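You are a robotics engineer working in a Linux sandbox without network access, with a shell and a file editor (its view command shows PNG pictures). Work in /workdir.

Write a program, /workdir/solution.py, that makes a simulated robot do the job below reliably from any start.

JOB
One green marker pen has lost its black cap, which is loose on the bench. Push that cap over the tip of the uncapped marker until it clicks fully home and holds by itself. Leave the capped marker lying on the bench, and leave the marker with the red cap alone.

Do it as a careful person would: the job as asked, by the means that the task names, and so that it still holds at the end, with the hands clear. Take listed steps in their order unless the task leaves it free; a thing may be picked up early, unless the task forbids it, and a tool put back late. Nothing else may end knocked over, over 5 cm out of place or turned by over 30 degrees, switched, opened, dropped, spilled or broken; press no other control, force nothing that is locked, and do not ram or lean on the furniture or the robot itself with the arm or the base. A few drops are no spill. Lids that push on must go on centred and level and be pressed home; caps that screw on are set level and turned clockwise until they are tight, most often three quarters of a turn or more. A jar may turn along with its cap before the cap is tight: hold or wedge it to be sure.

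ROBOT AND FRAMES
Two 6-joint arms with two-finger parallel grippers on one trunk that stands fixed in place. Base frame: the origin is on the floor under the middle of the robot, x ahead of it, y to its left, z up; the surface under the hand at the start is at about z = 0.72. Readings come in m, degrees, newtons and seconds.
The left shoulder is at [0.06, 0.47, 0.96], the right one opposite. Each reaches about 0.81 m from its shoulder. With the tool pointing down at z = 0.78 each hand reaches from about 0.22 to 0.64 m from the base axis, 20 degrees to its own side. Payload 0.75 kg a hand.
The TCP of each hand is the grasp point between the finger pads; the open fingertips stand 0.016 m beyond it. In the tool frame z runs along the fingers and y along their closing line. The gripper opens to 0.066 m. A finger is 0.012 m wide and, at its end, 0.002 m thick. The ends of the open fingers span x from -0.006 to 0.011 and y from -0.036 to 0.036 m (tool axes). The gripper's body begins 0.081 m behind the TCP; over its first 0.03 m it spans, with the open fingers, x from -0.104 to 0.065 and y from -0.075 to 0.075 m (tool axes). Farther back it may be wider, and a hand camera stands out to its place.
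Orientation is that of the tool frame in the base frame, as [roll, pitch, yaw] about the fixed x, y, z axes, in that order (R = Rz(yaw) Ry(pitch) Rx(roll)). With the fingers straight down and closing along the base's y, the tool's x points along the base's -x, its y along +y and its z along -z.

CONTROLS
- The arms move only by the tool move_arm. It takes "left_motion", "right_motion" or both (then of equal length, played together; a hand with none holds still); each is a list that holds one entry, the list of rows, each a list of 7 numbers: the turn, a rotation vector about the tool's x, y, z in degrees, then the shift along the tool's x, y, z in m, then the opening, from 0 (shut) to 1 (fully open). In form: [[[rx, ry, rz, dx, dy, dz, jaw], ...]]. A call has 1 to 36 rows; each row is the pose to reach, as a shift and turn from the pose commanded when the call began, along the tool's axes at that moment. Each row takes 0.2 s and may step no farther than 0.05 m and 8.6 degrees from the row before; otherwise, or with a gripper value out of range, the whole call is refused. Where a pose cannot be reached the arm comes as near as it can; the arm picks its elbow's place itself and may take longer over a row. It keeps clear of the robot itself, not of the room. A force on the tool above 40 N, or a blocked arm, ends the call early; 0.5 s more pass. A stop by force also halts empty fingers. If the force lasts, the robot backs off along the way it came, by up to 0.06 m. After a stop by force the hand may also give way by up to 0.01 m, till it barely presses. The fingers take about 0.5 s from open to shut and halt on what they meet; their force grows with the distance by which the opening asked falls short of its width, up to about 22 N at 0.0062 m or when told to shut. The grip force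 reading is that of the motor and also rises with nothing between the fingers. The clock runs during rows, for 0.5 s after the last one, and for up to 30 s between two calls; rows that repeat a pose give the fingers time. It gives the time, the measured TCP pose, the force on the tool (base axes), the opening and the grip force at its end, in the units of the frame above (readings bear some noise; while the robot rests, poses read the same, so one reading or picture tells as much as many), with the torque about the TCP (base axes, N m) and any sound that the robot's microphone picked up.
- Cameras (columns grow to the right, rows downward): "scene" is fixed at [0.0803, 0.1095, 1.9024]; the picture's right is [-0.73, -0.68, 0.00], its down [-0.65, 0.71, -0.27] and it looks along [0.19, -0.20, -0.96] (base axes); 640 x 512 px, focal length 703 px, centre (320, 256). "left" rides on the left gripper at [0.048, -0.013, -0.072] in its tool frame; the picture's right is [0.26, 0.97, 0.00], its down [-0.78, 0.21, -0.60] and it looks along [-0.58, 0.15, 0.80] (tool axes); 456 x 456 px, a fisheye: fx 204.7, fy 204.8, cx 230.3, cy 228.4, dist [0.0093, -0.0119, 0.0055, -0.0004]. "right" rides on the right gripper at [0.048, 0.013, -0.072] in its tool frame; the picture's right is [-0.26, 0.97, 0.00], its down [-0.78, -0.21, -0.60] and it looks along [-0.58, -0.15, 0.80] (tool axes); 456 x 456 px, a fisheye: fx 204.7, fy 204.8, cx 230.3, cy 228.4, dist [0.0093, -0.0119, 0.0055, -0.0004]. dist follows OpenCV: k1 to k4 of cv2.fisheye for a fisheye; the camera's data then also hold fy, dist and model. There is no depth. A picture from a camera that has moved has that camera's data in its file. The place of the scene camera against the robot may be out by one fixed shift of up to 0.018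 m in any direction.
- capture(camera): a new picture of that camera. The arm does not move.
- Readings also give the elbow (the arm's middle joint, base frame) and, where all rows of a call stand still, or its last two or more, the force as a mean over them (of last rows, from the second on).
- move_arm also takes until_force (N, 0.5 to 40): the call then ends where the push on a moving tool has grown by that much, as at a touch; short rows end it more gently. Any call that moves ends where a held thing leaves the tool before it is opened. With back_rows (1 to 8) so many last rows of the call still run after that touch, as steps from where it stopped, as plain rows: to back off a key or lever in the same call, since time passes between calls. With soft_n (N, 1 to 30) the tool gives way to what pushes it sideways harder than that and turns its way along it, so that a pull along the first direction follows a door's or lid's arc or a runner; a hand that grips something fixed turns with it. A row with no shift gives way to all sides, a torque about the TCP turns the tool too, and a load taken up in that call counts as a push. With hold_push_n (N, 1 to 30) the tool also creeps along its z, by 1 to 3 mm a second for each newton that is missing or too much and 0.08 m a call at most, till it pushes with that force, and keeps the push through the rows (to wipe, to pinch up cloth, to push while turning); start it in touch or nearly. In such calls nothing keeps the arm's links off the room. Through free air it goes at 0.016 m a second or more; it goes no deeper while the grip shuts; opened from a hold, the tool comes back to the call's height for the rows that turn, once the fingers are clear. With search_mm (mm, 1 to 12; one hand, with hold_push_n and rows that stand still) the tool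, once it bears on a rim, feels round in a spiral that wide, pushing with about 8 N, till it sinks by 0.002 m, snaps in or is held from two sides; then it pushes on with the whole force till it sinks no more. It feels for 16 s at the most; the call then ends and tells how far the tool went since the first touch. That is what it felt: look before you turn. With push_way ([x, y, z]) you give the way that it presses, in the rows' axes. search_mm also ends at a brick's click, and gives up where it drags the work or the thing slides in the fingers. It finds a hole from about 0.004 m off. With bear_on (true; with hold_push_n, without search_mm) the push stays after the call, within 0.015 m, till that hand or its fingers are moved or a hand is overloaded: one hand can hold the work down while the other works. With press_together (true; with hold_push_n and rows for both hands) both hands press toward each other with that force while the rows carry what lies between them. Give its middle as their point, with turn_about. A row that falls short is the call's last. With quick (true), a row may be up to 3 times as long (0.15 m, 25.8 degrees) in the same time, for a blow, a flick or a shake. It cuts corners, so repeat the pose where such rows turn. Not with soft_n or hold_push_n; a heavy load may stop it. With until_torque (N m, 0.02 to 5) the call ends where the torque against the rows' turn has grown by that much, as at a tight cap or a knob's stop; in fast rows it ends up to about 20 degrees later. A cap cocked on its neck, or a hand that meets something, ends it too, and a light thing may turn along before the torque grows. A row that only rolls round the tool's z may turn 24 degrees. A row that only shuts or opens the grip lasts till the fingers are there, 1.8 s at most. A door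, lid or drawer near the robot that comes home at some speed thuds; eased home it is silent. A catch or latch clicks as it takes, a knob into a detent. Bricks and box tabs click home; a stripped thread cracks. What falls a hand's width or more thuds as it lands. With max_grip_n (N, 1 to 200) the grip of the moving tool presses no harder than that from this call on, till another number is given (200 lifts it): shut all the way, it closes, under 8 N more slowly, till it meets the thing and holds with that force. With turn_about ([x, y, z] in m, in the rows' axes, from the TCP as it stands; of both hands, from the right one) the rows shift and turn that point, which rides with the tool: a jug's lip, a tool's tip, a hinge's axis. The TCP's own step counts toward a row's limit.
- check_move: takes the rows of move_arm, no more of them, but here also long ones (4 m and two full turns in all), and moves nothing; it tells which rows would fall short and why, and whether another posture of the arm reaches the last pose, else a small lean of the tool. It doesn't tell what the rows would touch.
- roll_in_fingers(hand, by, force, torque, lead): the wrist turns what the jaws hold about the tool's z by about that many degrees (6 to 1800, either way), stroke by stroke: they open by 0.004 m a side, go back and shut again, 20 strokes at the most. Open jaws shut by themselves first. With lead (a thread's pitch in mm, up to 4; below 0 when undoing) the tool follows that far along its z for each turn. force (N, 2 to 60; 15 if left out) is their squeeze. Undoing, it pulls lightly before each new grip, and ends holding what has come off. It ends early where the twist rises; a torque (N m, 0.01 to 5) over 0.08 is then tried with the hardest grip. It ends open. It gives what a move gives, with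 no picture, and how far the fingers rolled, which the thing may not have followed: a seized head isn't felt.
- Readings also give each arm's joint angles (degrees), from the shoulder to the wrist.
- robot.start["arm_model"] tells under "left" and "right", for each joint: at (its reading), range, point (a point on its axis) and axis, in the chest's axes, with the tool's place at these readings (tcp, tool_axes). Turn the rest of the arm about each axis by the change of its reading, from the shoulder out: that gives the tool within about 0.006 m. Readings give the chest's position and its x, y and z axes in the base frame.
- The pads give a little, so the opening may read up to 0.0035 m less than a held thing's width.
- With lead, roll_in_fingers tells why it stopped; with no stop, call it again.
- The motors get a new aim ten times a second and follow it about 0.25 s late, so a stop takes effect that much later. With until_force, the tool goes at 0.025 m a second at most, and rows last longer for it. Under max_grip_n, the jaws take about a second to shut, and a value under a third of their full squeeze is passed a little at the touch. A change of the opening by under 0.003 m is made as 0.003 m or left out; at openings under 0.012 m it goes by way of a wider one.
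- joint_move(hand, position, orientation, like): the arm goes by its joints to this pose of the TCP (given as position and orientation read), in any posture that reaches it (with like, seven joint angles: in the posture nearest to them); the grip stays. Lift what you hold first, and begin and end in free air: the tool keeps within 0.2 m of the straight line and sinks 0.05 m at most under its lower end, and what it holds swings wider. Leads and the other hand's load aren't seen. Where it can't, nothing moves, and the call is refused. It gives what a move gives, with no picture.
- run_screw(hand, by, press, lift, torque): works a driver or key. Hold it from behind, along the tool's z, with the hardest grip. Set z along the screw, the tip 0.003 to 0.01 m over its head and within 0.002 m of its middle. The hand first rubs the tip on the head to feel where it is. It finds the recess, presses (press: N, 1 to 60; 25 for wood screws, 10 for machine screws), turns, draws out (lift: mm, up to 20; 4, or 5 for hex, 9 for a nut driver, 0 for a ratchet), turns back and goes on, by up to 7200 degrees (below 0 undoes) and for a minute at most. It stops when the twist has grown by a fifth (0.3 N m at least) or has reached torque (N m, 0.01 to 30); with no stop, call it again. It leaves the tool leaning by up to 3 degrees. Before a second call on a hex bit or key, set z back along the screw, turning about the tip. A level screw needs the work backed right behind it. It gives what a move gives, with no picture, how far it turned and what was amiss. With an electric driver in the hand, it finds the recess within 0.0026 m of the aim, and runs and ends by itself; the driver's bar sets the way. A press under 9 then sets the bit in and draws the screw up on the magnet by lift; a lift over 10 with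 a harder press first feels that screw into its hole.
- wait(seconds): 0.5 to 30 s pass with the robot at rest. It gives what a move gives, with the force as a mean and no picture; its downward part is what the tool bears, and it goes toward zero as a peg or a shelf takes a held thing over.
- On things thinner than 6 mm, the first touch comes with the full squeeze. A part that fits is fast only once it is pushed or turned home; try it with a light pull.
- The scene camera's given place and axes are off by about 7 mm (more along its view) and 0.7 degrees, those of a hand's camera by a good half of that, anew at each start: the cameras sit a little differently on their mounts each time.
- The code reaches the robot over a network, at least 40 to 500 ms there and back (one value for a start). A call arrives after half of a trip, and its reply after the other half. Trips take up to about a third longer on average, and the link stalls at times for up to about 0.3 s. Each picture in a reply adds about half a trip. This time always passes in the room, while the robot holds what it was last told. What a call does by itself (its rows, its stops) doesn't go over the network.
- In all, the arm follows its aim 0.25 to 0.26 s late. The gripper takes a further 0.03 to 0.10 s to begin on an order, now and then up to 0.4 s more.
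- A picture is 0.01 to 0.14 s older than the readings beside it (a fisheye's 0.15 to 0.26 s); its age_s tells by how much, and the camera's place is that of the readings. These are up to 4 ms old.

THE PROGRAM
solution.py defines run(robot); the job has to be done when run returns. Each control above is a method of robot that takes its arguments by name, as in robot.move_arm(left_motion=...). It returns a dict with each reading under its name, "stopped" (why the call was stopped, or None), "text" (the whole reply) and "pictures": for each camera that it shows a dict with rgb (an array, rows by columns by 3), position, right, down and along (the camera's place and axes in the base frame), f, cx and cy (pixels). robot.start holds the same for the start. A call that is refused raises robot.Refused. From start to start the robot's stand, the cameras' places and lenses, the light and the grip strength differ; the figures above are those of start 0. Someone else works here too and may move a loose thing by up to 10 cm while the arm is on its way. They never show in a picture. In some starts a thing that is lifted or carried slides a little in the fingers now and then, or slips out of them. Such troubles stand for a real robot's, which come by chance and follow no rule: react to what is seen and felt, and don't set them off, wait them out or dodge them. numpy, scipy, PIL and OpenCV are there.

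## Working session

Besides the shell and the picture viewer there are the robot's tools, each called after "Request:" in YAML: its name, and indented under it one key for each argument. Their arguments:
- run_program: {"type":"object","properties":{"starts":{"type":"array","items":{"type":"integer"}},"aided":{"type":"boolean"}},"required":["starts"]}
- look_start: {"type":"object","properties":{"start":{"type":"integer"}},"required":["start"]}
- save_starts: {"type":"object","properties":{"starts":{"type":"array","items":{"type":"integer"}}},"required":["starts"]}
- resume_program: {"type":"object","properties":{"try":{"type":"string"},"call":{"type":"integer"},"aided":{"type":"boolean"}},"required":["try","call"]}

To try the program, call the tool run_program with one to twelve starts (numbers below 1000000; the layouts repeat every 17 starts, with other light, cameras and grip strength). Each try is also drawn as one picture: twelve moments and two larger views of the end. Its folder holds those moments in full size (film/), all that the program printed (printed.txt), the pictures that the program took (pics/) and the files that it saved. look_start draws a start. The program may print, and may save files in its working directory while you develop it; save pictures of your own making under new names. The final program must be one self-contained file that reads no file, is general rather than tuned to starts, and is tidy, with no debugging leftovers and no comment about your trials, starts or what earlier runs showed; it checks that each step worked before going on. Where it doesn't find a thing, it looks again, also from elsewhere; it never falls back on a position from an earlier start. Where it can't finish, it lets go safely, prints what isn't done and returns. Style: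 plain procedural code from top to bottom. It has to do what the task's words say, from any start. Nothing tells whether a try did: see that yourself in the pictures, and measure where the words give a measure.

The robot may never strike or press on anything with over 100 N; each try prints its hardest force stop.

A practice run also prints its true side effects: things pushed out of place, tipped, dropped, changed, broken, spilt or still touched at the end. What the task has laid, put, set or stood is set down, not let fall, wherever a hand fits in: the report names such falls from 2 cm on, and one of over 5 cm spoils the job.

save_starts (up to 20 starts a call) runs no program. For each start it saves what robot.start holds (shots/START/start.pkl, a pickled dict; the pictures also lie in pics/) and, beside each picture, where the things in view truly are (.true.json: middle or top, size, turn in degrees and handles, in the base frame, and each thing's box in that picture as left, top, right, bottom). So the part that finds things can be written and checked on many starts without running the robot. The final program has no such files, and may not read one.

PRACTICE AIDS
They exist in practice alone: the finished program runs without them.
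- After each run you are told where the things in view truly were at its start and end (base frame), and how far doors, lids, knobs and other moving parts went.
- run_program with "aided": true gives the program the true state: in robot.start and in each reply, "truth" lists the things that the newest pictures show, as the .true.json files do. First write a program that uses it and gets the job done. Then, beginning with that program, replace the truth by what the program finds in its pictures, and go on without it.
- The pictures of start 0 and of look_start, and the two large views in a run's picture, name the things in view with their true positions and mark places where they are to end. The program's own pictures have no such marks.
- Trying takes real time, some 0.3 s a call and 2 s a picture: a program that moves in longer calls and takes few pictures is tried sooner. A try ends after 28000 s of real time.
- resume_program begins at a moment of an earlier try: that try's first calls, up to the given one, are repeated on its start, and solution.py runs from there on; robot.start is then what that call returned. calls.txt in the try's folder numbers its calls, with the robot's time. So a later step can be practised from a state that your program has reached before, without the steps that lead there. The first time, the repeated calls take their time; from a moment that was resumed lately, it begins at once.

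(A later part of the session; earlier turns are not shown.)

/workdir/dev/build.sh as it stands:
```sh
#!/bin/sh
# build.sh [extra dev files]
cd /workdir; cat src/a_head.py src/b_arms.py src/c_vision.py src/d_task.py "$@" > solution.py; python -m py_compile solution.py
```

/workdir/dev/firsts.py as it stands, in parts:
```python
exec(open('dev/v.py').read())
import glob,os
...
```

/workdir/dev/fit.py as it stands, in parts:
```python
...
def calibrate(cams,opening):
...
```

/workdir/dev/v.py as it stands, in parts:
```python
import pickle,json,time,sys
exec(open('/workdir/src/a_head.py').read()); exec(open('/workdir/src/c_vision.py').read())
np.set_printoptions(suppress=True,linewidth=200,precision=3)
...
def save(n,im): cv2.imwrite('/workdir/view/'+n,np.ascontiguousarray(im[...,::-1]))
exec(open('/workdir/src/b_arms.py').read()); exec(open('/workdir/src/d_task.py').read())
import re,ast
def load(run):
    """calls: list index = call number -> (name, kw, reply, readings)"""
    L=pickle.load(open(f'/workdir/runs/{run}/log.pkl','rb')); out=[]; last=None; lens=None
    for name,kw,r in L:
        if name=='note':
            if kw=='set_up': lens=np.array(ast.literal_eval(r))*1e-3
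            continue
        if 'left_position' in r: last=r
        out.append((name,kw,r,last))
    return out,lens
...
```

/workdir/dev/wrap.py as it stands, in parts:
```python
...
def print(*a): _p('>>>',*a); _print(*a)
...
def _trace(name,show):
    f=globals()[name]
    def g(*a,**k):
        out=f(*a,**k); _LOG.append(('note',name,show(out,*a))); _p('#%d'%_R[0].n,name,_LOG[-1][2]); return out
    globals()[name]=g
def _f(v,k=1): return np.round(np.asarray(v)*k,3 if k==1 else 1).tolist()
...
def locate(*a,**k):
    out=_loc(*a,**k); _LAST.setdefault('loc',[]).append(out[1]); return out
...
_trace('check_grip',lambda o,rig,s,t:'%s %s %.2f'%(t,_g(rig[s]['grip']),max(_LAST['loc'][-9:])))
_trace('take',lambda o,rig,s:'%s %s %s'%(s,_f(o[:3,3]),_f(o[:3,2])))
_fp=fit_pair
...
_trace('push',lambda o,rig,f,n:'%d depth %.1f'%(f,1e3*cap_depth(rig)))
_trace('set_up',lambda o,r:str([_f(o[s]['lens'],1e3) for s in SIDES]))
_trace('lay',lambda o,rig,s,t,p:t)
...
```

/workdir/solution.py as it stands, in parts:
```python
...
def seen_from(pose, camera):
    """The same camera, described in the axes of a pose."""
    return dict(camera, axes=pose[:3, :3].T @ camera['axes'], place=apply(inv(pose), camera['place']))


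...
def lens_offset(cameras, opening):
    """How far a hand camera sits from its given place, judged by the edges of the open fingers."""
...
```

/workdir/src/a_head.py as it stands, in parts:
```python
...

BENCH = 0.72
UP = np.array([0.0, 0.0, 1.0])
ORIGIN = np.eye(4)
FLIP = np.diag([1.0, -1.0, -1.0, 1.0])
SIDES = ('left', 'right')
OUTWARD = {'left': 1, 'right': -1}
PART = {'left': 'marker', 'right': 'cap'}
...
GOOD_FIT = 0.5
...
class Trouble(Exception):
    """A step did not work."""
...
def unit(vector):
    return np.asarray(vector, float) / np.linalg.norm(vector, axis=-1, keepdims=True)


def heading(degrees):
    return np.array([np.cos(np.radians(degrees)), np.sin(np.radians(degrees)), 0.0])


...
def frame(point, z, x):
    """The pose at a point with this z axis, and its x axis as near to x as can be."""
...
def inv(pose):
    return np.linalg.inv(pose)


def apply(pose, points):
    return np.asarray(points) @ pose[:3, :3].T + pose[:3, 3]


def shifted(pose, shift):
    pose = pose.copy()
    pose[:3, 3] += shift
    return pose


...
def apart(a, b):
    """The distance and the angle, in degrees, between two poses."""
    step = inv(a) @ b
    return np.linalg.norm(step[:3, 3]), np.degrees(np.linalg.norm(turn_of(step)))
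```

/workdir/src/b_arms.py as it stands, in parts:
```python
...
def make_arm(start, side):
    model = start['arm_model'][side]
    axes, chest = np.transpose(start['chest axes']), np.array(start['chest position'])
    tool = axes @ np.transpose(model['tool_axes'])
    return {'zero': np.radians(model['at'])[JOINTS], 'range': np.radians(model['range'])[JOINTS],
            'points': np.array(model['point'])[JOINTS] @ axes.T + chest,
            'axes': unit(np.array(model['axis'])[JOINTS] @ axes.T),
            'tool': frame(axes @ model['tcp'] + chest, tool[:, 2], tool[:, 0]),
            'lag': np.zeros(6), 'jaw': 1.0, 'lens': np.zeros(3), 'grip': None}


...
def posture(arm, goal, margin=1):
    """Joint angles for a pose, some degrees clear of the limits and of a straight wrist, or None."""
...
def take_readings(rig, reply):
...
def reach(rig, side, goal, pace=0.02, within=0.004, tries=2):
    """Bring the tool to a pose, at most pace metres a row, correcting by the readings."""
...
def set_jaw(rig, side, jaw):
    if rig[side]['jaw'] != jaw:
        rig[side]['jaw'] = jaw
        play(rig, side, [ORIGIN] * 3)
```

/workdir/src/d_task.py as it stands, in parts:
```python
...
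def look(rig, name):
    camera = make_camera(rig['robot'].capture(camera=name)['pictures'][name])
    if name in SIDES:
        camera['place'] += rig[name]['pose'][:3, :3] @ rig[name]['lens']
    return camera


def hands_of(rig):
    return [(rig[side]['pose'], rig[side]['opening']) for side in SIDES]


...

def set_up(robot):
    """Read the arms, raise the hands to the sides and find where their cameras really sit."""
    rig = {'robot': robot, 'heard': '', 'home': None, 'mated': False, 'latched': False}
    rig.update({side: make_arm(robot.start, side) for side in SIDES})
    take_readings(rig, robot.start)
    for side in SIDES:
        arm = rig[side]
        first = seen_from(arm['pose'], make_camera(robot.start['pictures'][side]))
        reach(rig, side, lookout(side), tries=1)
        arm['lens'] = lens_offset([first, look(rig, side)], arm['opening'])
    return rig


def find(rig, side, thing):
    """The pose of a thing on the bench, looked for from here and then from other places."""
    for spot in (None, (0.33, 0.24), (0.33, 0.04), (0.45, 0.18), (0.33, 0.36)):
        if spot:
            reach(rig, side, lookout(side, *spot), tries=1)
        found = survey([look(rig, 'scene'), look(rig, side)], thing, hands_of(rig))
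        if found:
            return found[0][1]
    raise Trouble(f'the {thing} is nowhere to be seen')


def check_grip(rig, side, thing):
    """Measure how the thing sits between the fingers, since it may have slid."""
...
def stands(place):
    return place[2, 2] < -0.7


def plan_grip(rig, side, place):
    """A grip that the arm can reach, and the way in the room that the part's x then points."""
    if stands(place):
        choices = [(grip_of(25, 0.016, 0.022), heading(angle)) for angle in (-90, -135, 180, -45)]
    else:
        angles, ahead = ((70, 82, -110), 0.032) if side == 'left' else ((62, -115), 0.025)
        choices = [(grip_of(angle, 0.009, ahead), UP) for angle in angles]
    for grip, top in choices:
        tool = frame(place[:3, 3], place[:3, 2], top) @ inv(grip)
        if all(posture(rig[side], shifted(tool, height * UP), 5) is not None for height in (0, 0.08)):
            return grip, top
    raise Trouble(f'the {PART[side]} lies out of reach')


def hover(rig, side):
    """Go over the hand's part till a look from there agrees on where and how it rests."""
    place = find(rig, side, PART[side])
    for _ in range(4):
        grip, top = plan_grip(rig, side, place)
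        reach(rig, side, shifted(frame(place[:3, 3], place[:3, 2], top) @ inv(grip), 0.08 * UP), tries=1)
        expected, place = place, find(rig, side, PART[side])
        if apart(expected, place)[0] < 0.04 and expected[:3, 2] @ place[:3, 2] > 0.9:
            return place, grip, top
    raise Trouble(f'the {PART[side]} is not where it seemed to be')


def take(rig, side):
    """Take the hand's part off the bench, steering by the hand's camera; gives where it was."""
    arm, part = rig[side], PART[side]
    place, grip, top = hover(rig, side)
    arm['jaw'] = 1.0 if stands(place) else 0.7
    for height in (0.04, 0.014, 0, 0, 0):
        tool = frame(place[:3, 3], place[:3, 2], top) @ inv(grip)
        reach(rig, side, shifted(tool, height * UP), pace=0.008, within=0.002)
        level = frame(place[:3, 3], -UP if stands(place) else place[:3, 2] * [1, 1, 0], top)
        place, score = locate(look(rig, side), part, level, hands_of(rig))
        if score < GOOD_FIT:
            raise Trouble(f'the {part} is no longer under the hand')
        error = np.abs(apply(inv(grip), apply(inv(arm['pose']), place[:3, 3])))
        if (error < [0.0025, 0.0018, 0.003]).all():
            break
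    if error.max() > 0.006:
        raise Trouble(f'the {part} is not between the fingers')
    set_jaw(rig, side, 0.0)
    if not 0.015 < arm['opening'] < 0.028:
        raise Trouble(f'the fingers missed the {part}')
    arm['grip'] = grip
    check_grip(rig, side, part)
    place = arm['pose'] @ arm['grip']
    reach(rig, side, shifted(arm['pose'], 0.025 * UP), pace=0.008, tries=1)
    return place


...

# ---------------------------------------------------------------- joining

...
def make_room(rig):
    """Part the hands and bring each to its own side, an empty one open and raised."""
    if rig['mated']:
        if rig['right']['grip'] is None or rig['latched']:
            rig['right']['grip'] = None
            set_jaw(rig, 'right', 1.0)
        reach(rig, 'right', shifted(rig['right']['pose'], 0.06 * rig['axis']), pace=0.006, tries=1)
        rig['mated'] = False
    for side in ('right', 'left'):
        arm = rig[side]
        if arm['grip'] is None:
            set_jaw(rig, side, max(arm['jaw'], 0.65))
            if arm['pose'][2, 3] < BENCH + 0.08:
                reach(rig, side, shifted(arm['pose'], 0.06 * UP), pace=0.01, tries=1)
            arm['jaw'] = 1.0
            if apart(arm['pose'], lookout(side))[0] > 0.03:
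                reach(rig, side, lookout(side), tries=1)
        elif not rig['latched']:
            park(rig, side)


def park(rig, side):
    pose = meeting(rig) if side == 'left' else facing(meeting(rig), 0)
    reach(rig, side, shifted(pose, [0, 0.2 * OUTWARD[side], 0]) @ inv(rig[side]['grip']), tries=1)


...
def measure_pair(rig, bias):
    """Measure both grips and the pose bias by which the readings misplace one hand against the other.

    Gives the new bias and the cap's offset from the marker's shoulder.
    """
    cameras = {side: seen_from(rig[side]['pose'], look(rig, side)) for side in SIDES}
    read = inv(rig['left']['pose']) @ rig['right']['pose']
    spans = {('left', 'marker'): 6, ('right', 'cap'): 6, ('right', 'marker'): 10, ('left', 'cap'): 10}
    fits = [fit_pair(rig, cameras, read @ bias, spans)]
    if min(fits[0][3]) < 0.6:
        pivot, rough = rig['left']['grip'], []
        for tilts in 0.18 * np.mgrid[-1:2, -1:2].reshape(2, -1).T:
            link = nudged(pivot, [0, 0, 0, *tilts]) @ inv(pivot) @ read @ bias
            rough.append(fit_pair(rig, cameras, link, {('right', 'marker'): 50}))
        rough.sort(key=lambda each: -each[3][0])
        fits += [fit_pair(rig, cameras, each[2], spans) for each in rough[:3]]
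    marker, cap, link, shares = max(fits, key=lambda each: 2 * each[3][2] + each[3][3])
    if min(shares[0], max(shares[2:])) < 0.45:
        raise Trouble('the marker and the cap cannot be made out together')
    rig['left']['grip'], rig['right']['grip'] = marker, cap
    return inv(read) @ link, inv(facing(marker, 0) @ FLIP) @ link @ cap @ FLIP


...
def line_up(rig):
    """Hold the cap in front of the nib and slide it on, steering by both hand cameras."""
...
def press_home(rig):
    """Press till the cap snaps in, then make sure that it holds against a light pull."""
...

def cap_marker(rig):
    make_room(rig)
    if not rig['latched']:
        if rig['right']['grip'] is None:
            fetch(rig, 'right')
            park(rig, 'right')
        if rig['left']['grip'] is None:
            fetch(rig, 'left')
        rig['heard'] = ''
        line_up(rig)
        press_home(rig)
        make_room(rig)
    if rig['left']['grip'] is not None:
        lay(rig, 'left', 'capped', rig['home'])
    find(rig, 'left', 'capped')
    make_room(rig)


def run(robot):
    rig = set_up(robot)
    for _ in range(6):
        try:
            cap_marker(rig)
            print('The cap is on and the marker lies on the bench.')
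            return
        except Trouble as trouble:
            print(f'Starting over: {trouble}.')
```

View /workdir/view/m.png

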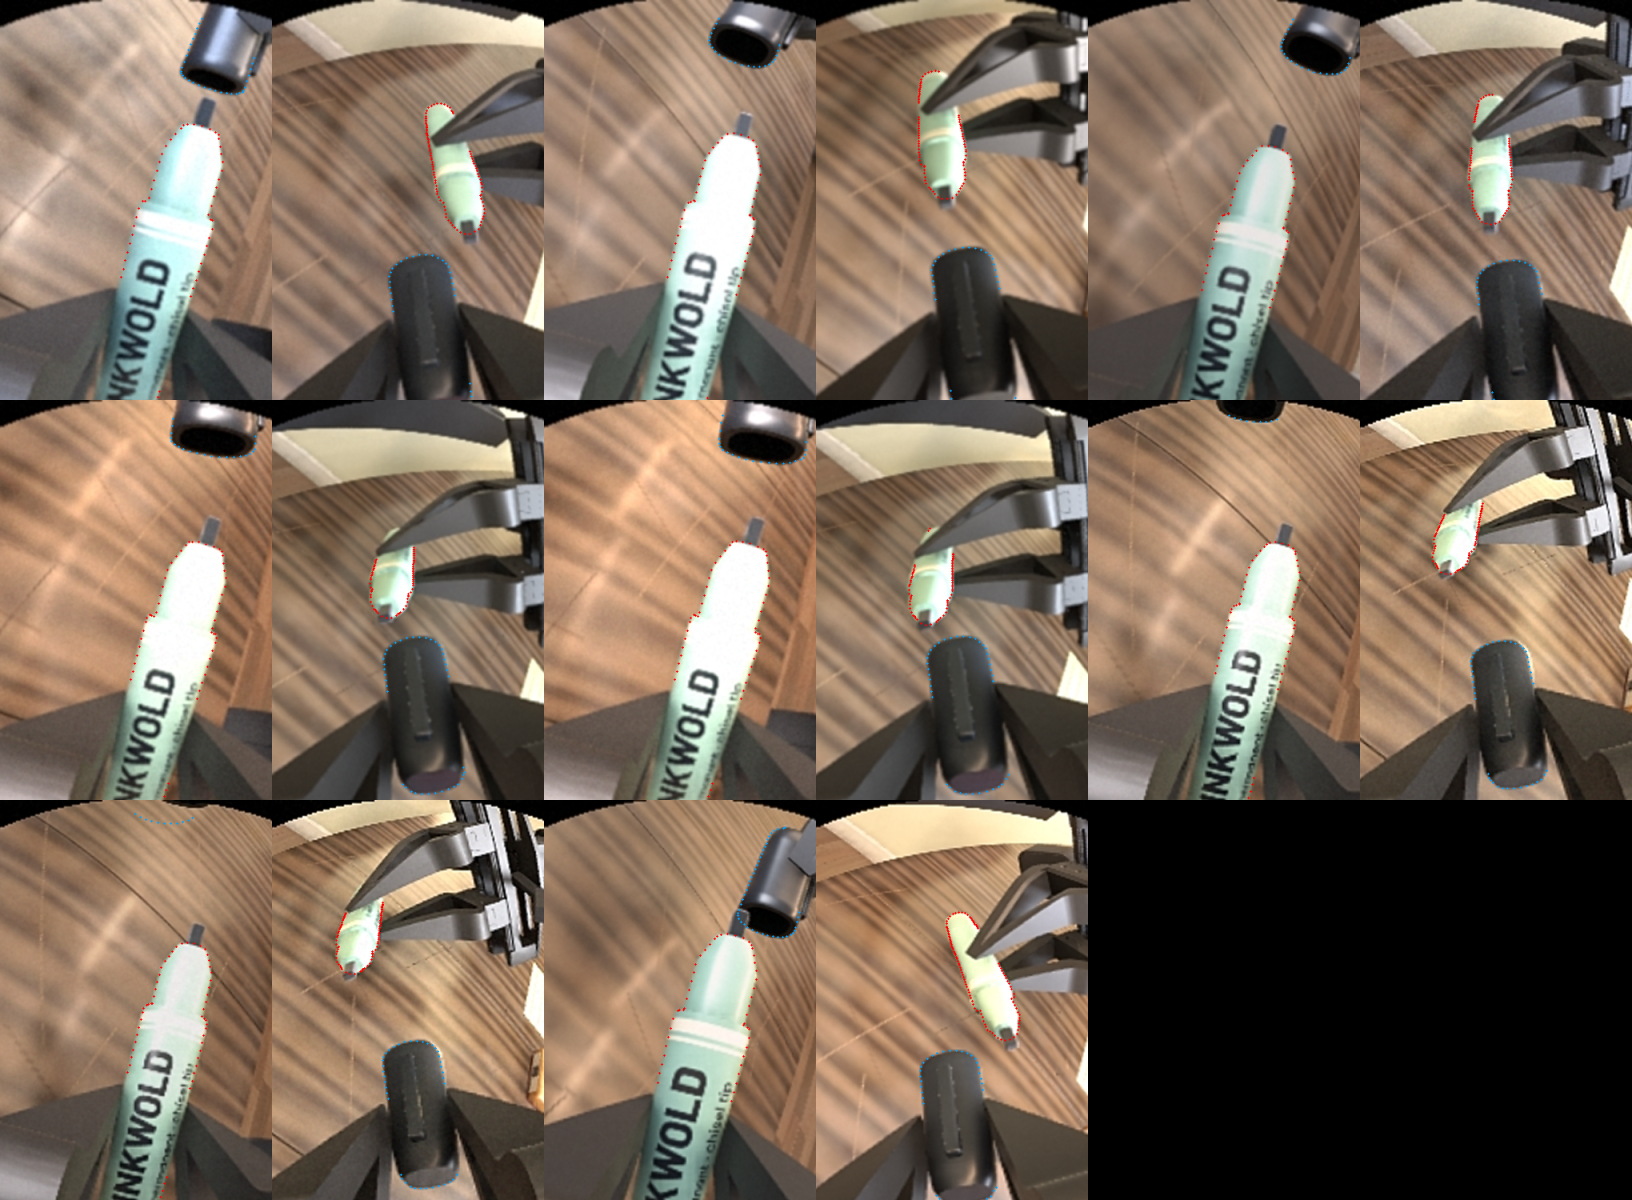

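```bash
cd /workdir; python - <<'E'
s=open('src/d_task.py').read()
s=s.replace("{('right', 'marker'): 50}","{('right', 'marker'): 60}")
i=s.index('def set_up'); j=s.index('def find')
s=s[:i]+'''def calibrate(rig, side):
    """Find where the hand's camera really sits, from its open fingers before two backgrounds."""
    arm = rig[side]
    camera = seen_from(arm['pose'], look(rig, side))
    first = dict(camera, rgb=rig['robot'].start['pictures'][side]['rgb'])
    arm['lens'] = arm['lens'] + lens_offset([camera, first], arm['opening'])


'''+s[j:]
i=s.index('def hover'); j=s.index('# ---------------------------------------------------------------- joining')
s=s[:i]+'''def hover(rig, side, thing):
    """Go over the thing till a look from there agrees on where and how it rests."""
    place = find(rig, side, thing)
    for _ in range(4):
        grip, top = plan_grip(rig, side, place)
        reach(rig, side, shifted(frame(place[:3, 3], place[:3, 2], top) @ inv(grip), 0.08 * UP), tries=1)
        expected, place = place, find(rig, side, thing)
        if apart(expected, place)[0] < 0.04 and expected[:3, 2] @ place[:3, 2] > 0.9:
            return place, grip, top
    raise Trouble(f'the {PART[side]} is not where it seemed to be')


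def take(rig, side, thing):
    """Take the thing off the bench, steering by the hand's camera; gives where it was."""
    arm = rig[side]
    place, grip, top = hover(rig, side, thing)
    arm['jaw'] = 1.0 if stands(place) else 0.7
    for height in (0.04, 0.014, 0, 0, 0):
        tool = frame(place[:3, 3], place[:3, 2], top) @ inv(grip)
        reach(rig, side, shifted(tool, height * UP), pace=0.008, within=0.002)
        level = frame(place[:3, 3], -UP if stands(place) else place[:3, 2] * [1, 1, 0], top)
        place, score = locate(look(rig, side), thing, level, hands_of(rig))
        if score < GOOD_FIT:
            raise Trouble(f'the {PART[side]} is no longer under the hand')
        error = np.abs(apply(inv(arm['pose'] @ grip), place[:3, 3]))
        if (error < [0.0025, 0.0018, 0.003]).all():
            break
    if error.max() > 0.006:
        raise Trouble(f'the {PART[side]} is not between the fingers')
    set_jaw(rig, side, 0.0)
    if not 0.015 < arm['opening'] < 0.028:
        raise Trouble(f'the fingers missed the {PART[side]}')
    arm['grip'] = grip
    check_grip(rig, side, thing)
    arm['taken'] = arm['pose'] @ arm['grip']
    if arm['home'] is None:
        arm['home'] = arm['taken']
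    reach(rig, side, shifted(arm['pose'], 0.025 * UP), pace=0.008, tries=1)


def lay(rig, side, thing, place):
    """Set the held thing down at this pose, or as near as the arm gets, let go and rise."""
    arm = rig[side]
    for _ in range(12):
        if can_reach(arm, place @ inv(arm['grip']), 2):
            break
        place = shifted(place, 0.012 * unit((arm['points'][0] - place[:3, 3]) * [0.3, 1, 0]))
    for height, pace in ((0.022, 0.015), (0.008, 0.004), (-0.003, 0.002)):
        reach(rig, side, shifted(place, height * UP) @ inv(arm['grip']), pace, tries=1)
        if height > 0:
            check_grip(rig, side, thing)
    arm['grip'] = None
    set_jaw(rig, side, 0.65)
    reach(rig, side, shifted(arm['pose'], 0.07 * UP), pace=0.008, tries=1)


def fetch(rig, side, thing):
    """Get the thing into the fingers with its front end pointing away from the hand."""
    arm = rig[side]
    if arm['grip'] is None:
        take(rig, side, thing)
    if arm['grip'][0, 2] < -0.5:
        # It could only be taken back to front, so it is first laid where the wrist turns freely.
        spot = [0.33, 0.22 * OUTWARD[side], arm['taken'][2, 3]]
        lay(rig, side, thing, frame(spot, heading(90 * OUTWARD[side]), UP))
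        take(rig, side, thing)


'''+s[j:]
s=s.replace('''        tool = frame(place[:3, 3], place[:3, 2], top) @ inv(grip)
        if all(posture(rig[side], shifted(tool, height * UP), 5) is not None for height in (0, 0.08)):
            return grip, top''','''        if can_reach(rig[side], frame(place[:3, 3], place[:3, 2], top) @ inv(grip), 6):
            return grip, top''')
s=s.replace('''def plan_grip''','''def can_reach(arm, tool, margin):
    return all(posture(arm, shifted(tool, height * UP), margin) is not None for height in (0, 0.08))


def plan_grip''')
s=s.replace("gives where it was.","and lift it a little.").replace("camera; and lift","camera, and lift")
s=s.replace("        elif not rig['latched']:\n            park","        elif not rig['latched'] and arm['grip'][0, 2] > -0.5:\n            park")
i=s.index('def cap_marker')
s=s[:i]+'''def cap_marker(rig):
    fetch(rig, 'right', 'cap')
    park(rig, 'right')
    fetch(rig, 'left', 'marker')
    rig['heard'] = ''
    line_up(rig)
    press_home(rig)
    make_room(rig)


def put_back(rig):
    """Lay the capped marker where it came from, and see that it lies there with its cap on."""
    arm = rig['left']
    if arm['grip'] is None:
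        place = find(rig, 'left', 'capped')
        if apart(place, arm['home'])[0] < 0.04 and place[:3, 2] @ arm['home'][:3, 2] > 0.93:
            return
    fetch(rig, 'left', 'capped')
    lay(rig, 'left', 'capped', arm['home'])
    find(rig, 'left', 'capped')


def let_go(rig):
    """Set down whatever is still held and bring the hands clear."""
    things = {'right': 'cap', 'left': 'capped' if rig['latched'] else 'marker'}
    for _ in range(3):
        try:
            make_room(rig)
            for side, thing in things.items():
                if rig[side]['grip'] is not None:
                    lay(rig, side, thing, rig[side]['taken'])
                    make_room(rig)
            return
        except Trouble as trouble:
            print(f'While letting go: {trouble}.')


def run(robot):
    rig = {'robot': robot, 'heard': '', 'calibrated': False, 'mated': False, 'latched': False}
    rig.update({side: make_arm(robot.start, side) for side in SIDES})
    take_readings(rig, robot.start)
    for _ in range(ATTEMPTS):
        try:
            make_room(rig)
            if not rig['calibrated']:
                for side in SIDES:
                    calibrate(rig, side)
                rig['calibrated'] = True
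            if not rig['latched']:
                cap_marker(rig)
            put_back(rig)
            make_room(rig)
            print('The cap is on and the marker lies on the bench.')
            return
        except Trouble as trouble:
            print(f'Trouble: {trouble}.')
    let_go(rig)
    print('Not done: ' + ('the capped marker was not seen back in its place.' if rig['latched']
                          else 'the cap is not on the marker.'))
'''
open('src/d_task.py','w').write(s)
s=open('src/b_arms.py').read()
s=s.replace("'lens': np.zeros(3), 'grip': None}","'lens': np.zeros(3), 'grip': None, 'home': None}")
open('src/b_arms.py','w').write(s)
s=open('src/a_head.py').read()
s=s.replace("BENCH = 0.72\n","BENCH = 0.72\nATTEMPTS = 10\n")
open('src/a_head.py','w').write(s)
s=open('dev/wrap.py').read()
s=s.replace("_trace('set_up',lambda o,r:str([_f(o[s]['lens'],1e3) for s in SIDES]))","_trace('calibrate',lambda o,rig,s:str(_f(rig[s]['lens'],1e3)))")
s=s.replace("_trace('take',lambda o,rig,s:'%s %s %s'%(s,_f(o[:3,3]),_f(o[:3,2])))","_trace('take',lambda o,rig,s,t:'%s %s %s'%(s,_f(rig[s]['taken'][:3,3]),_f(rig[s]['taken'][:3,2])))")
open('dev/wrap.py','w').write(s)
s=open('dev/v.py').read()
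s=s.replace("            continue\n","            if kw=='calibrate': lens=[*(lens or []),np.array(ast.literal_eval(r))*1e-3]\n            continue\n")
open('dev/v.py','w').write(s)
E
dev/build.sh dev/wrap.py; python -m pyflakes solution.py 2>&1 | head
```

```text
python3.13: No module named pyflakes
```

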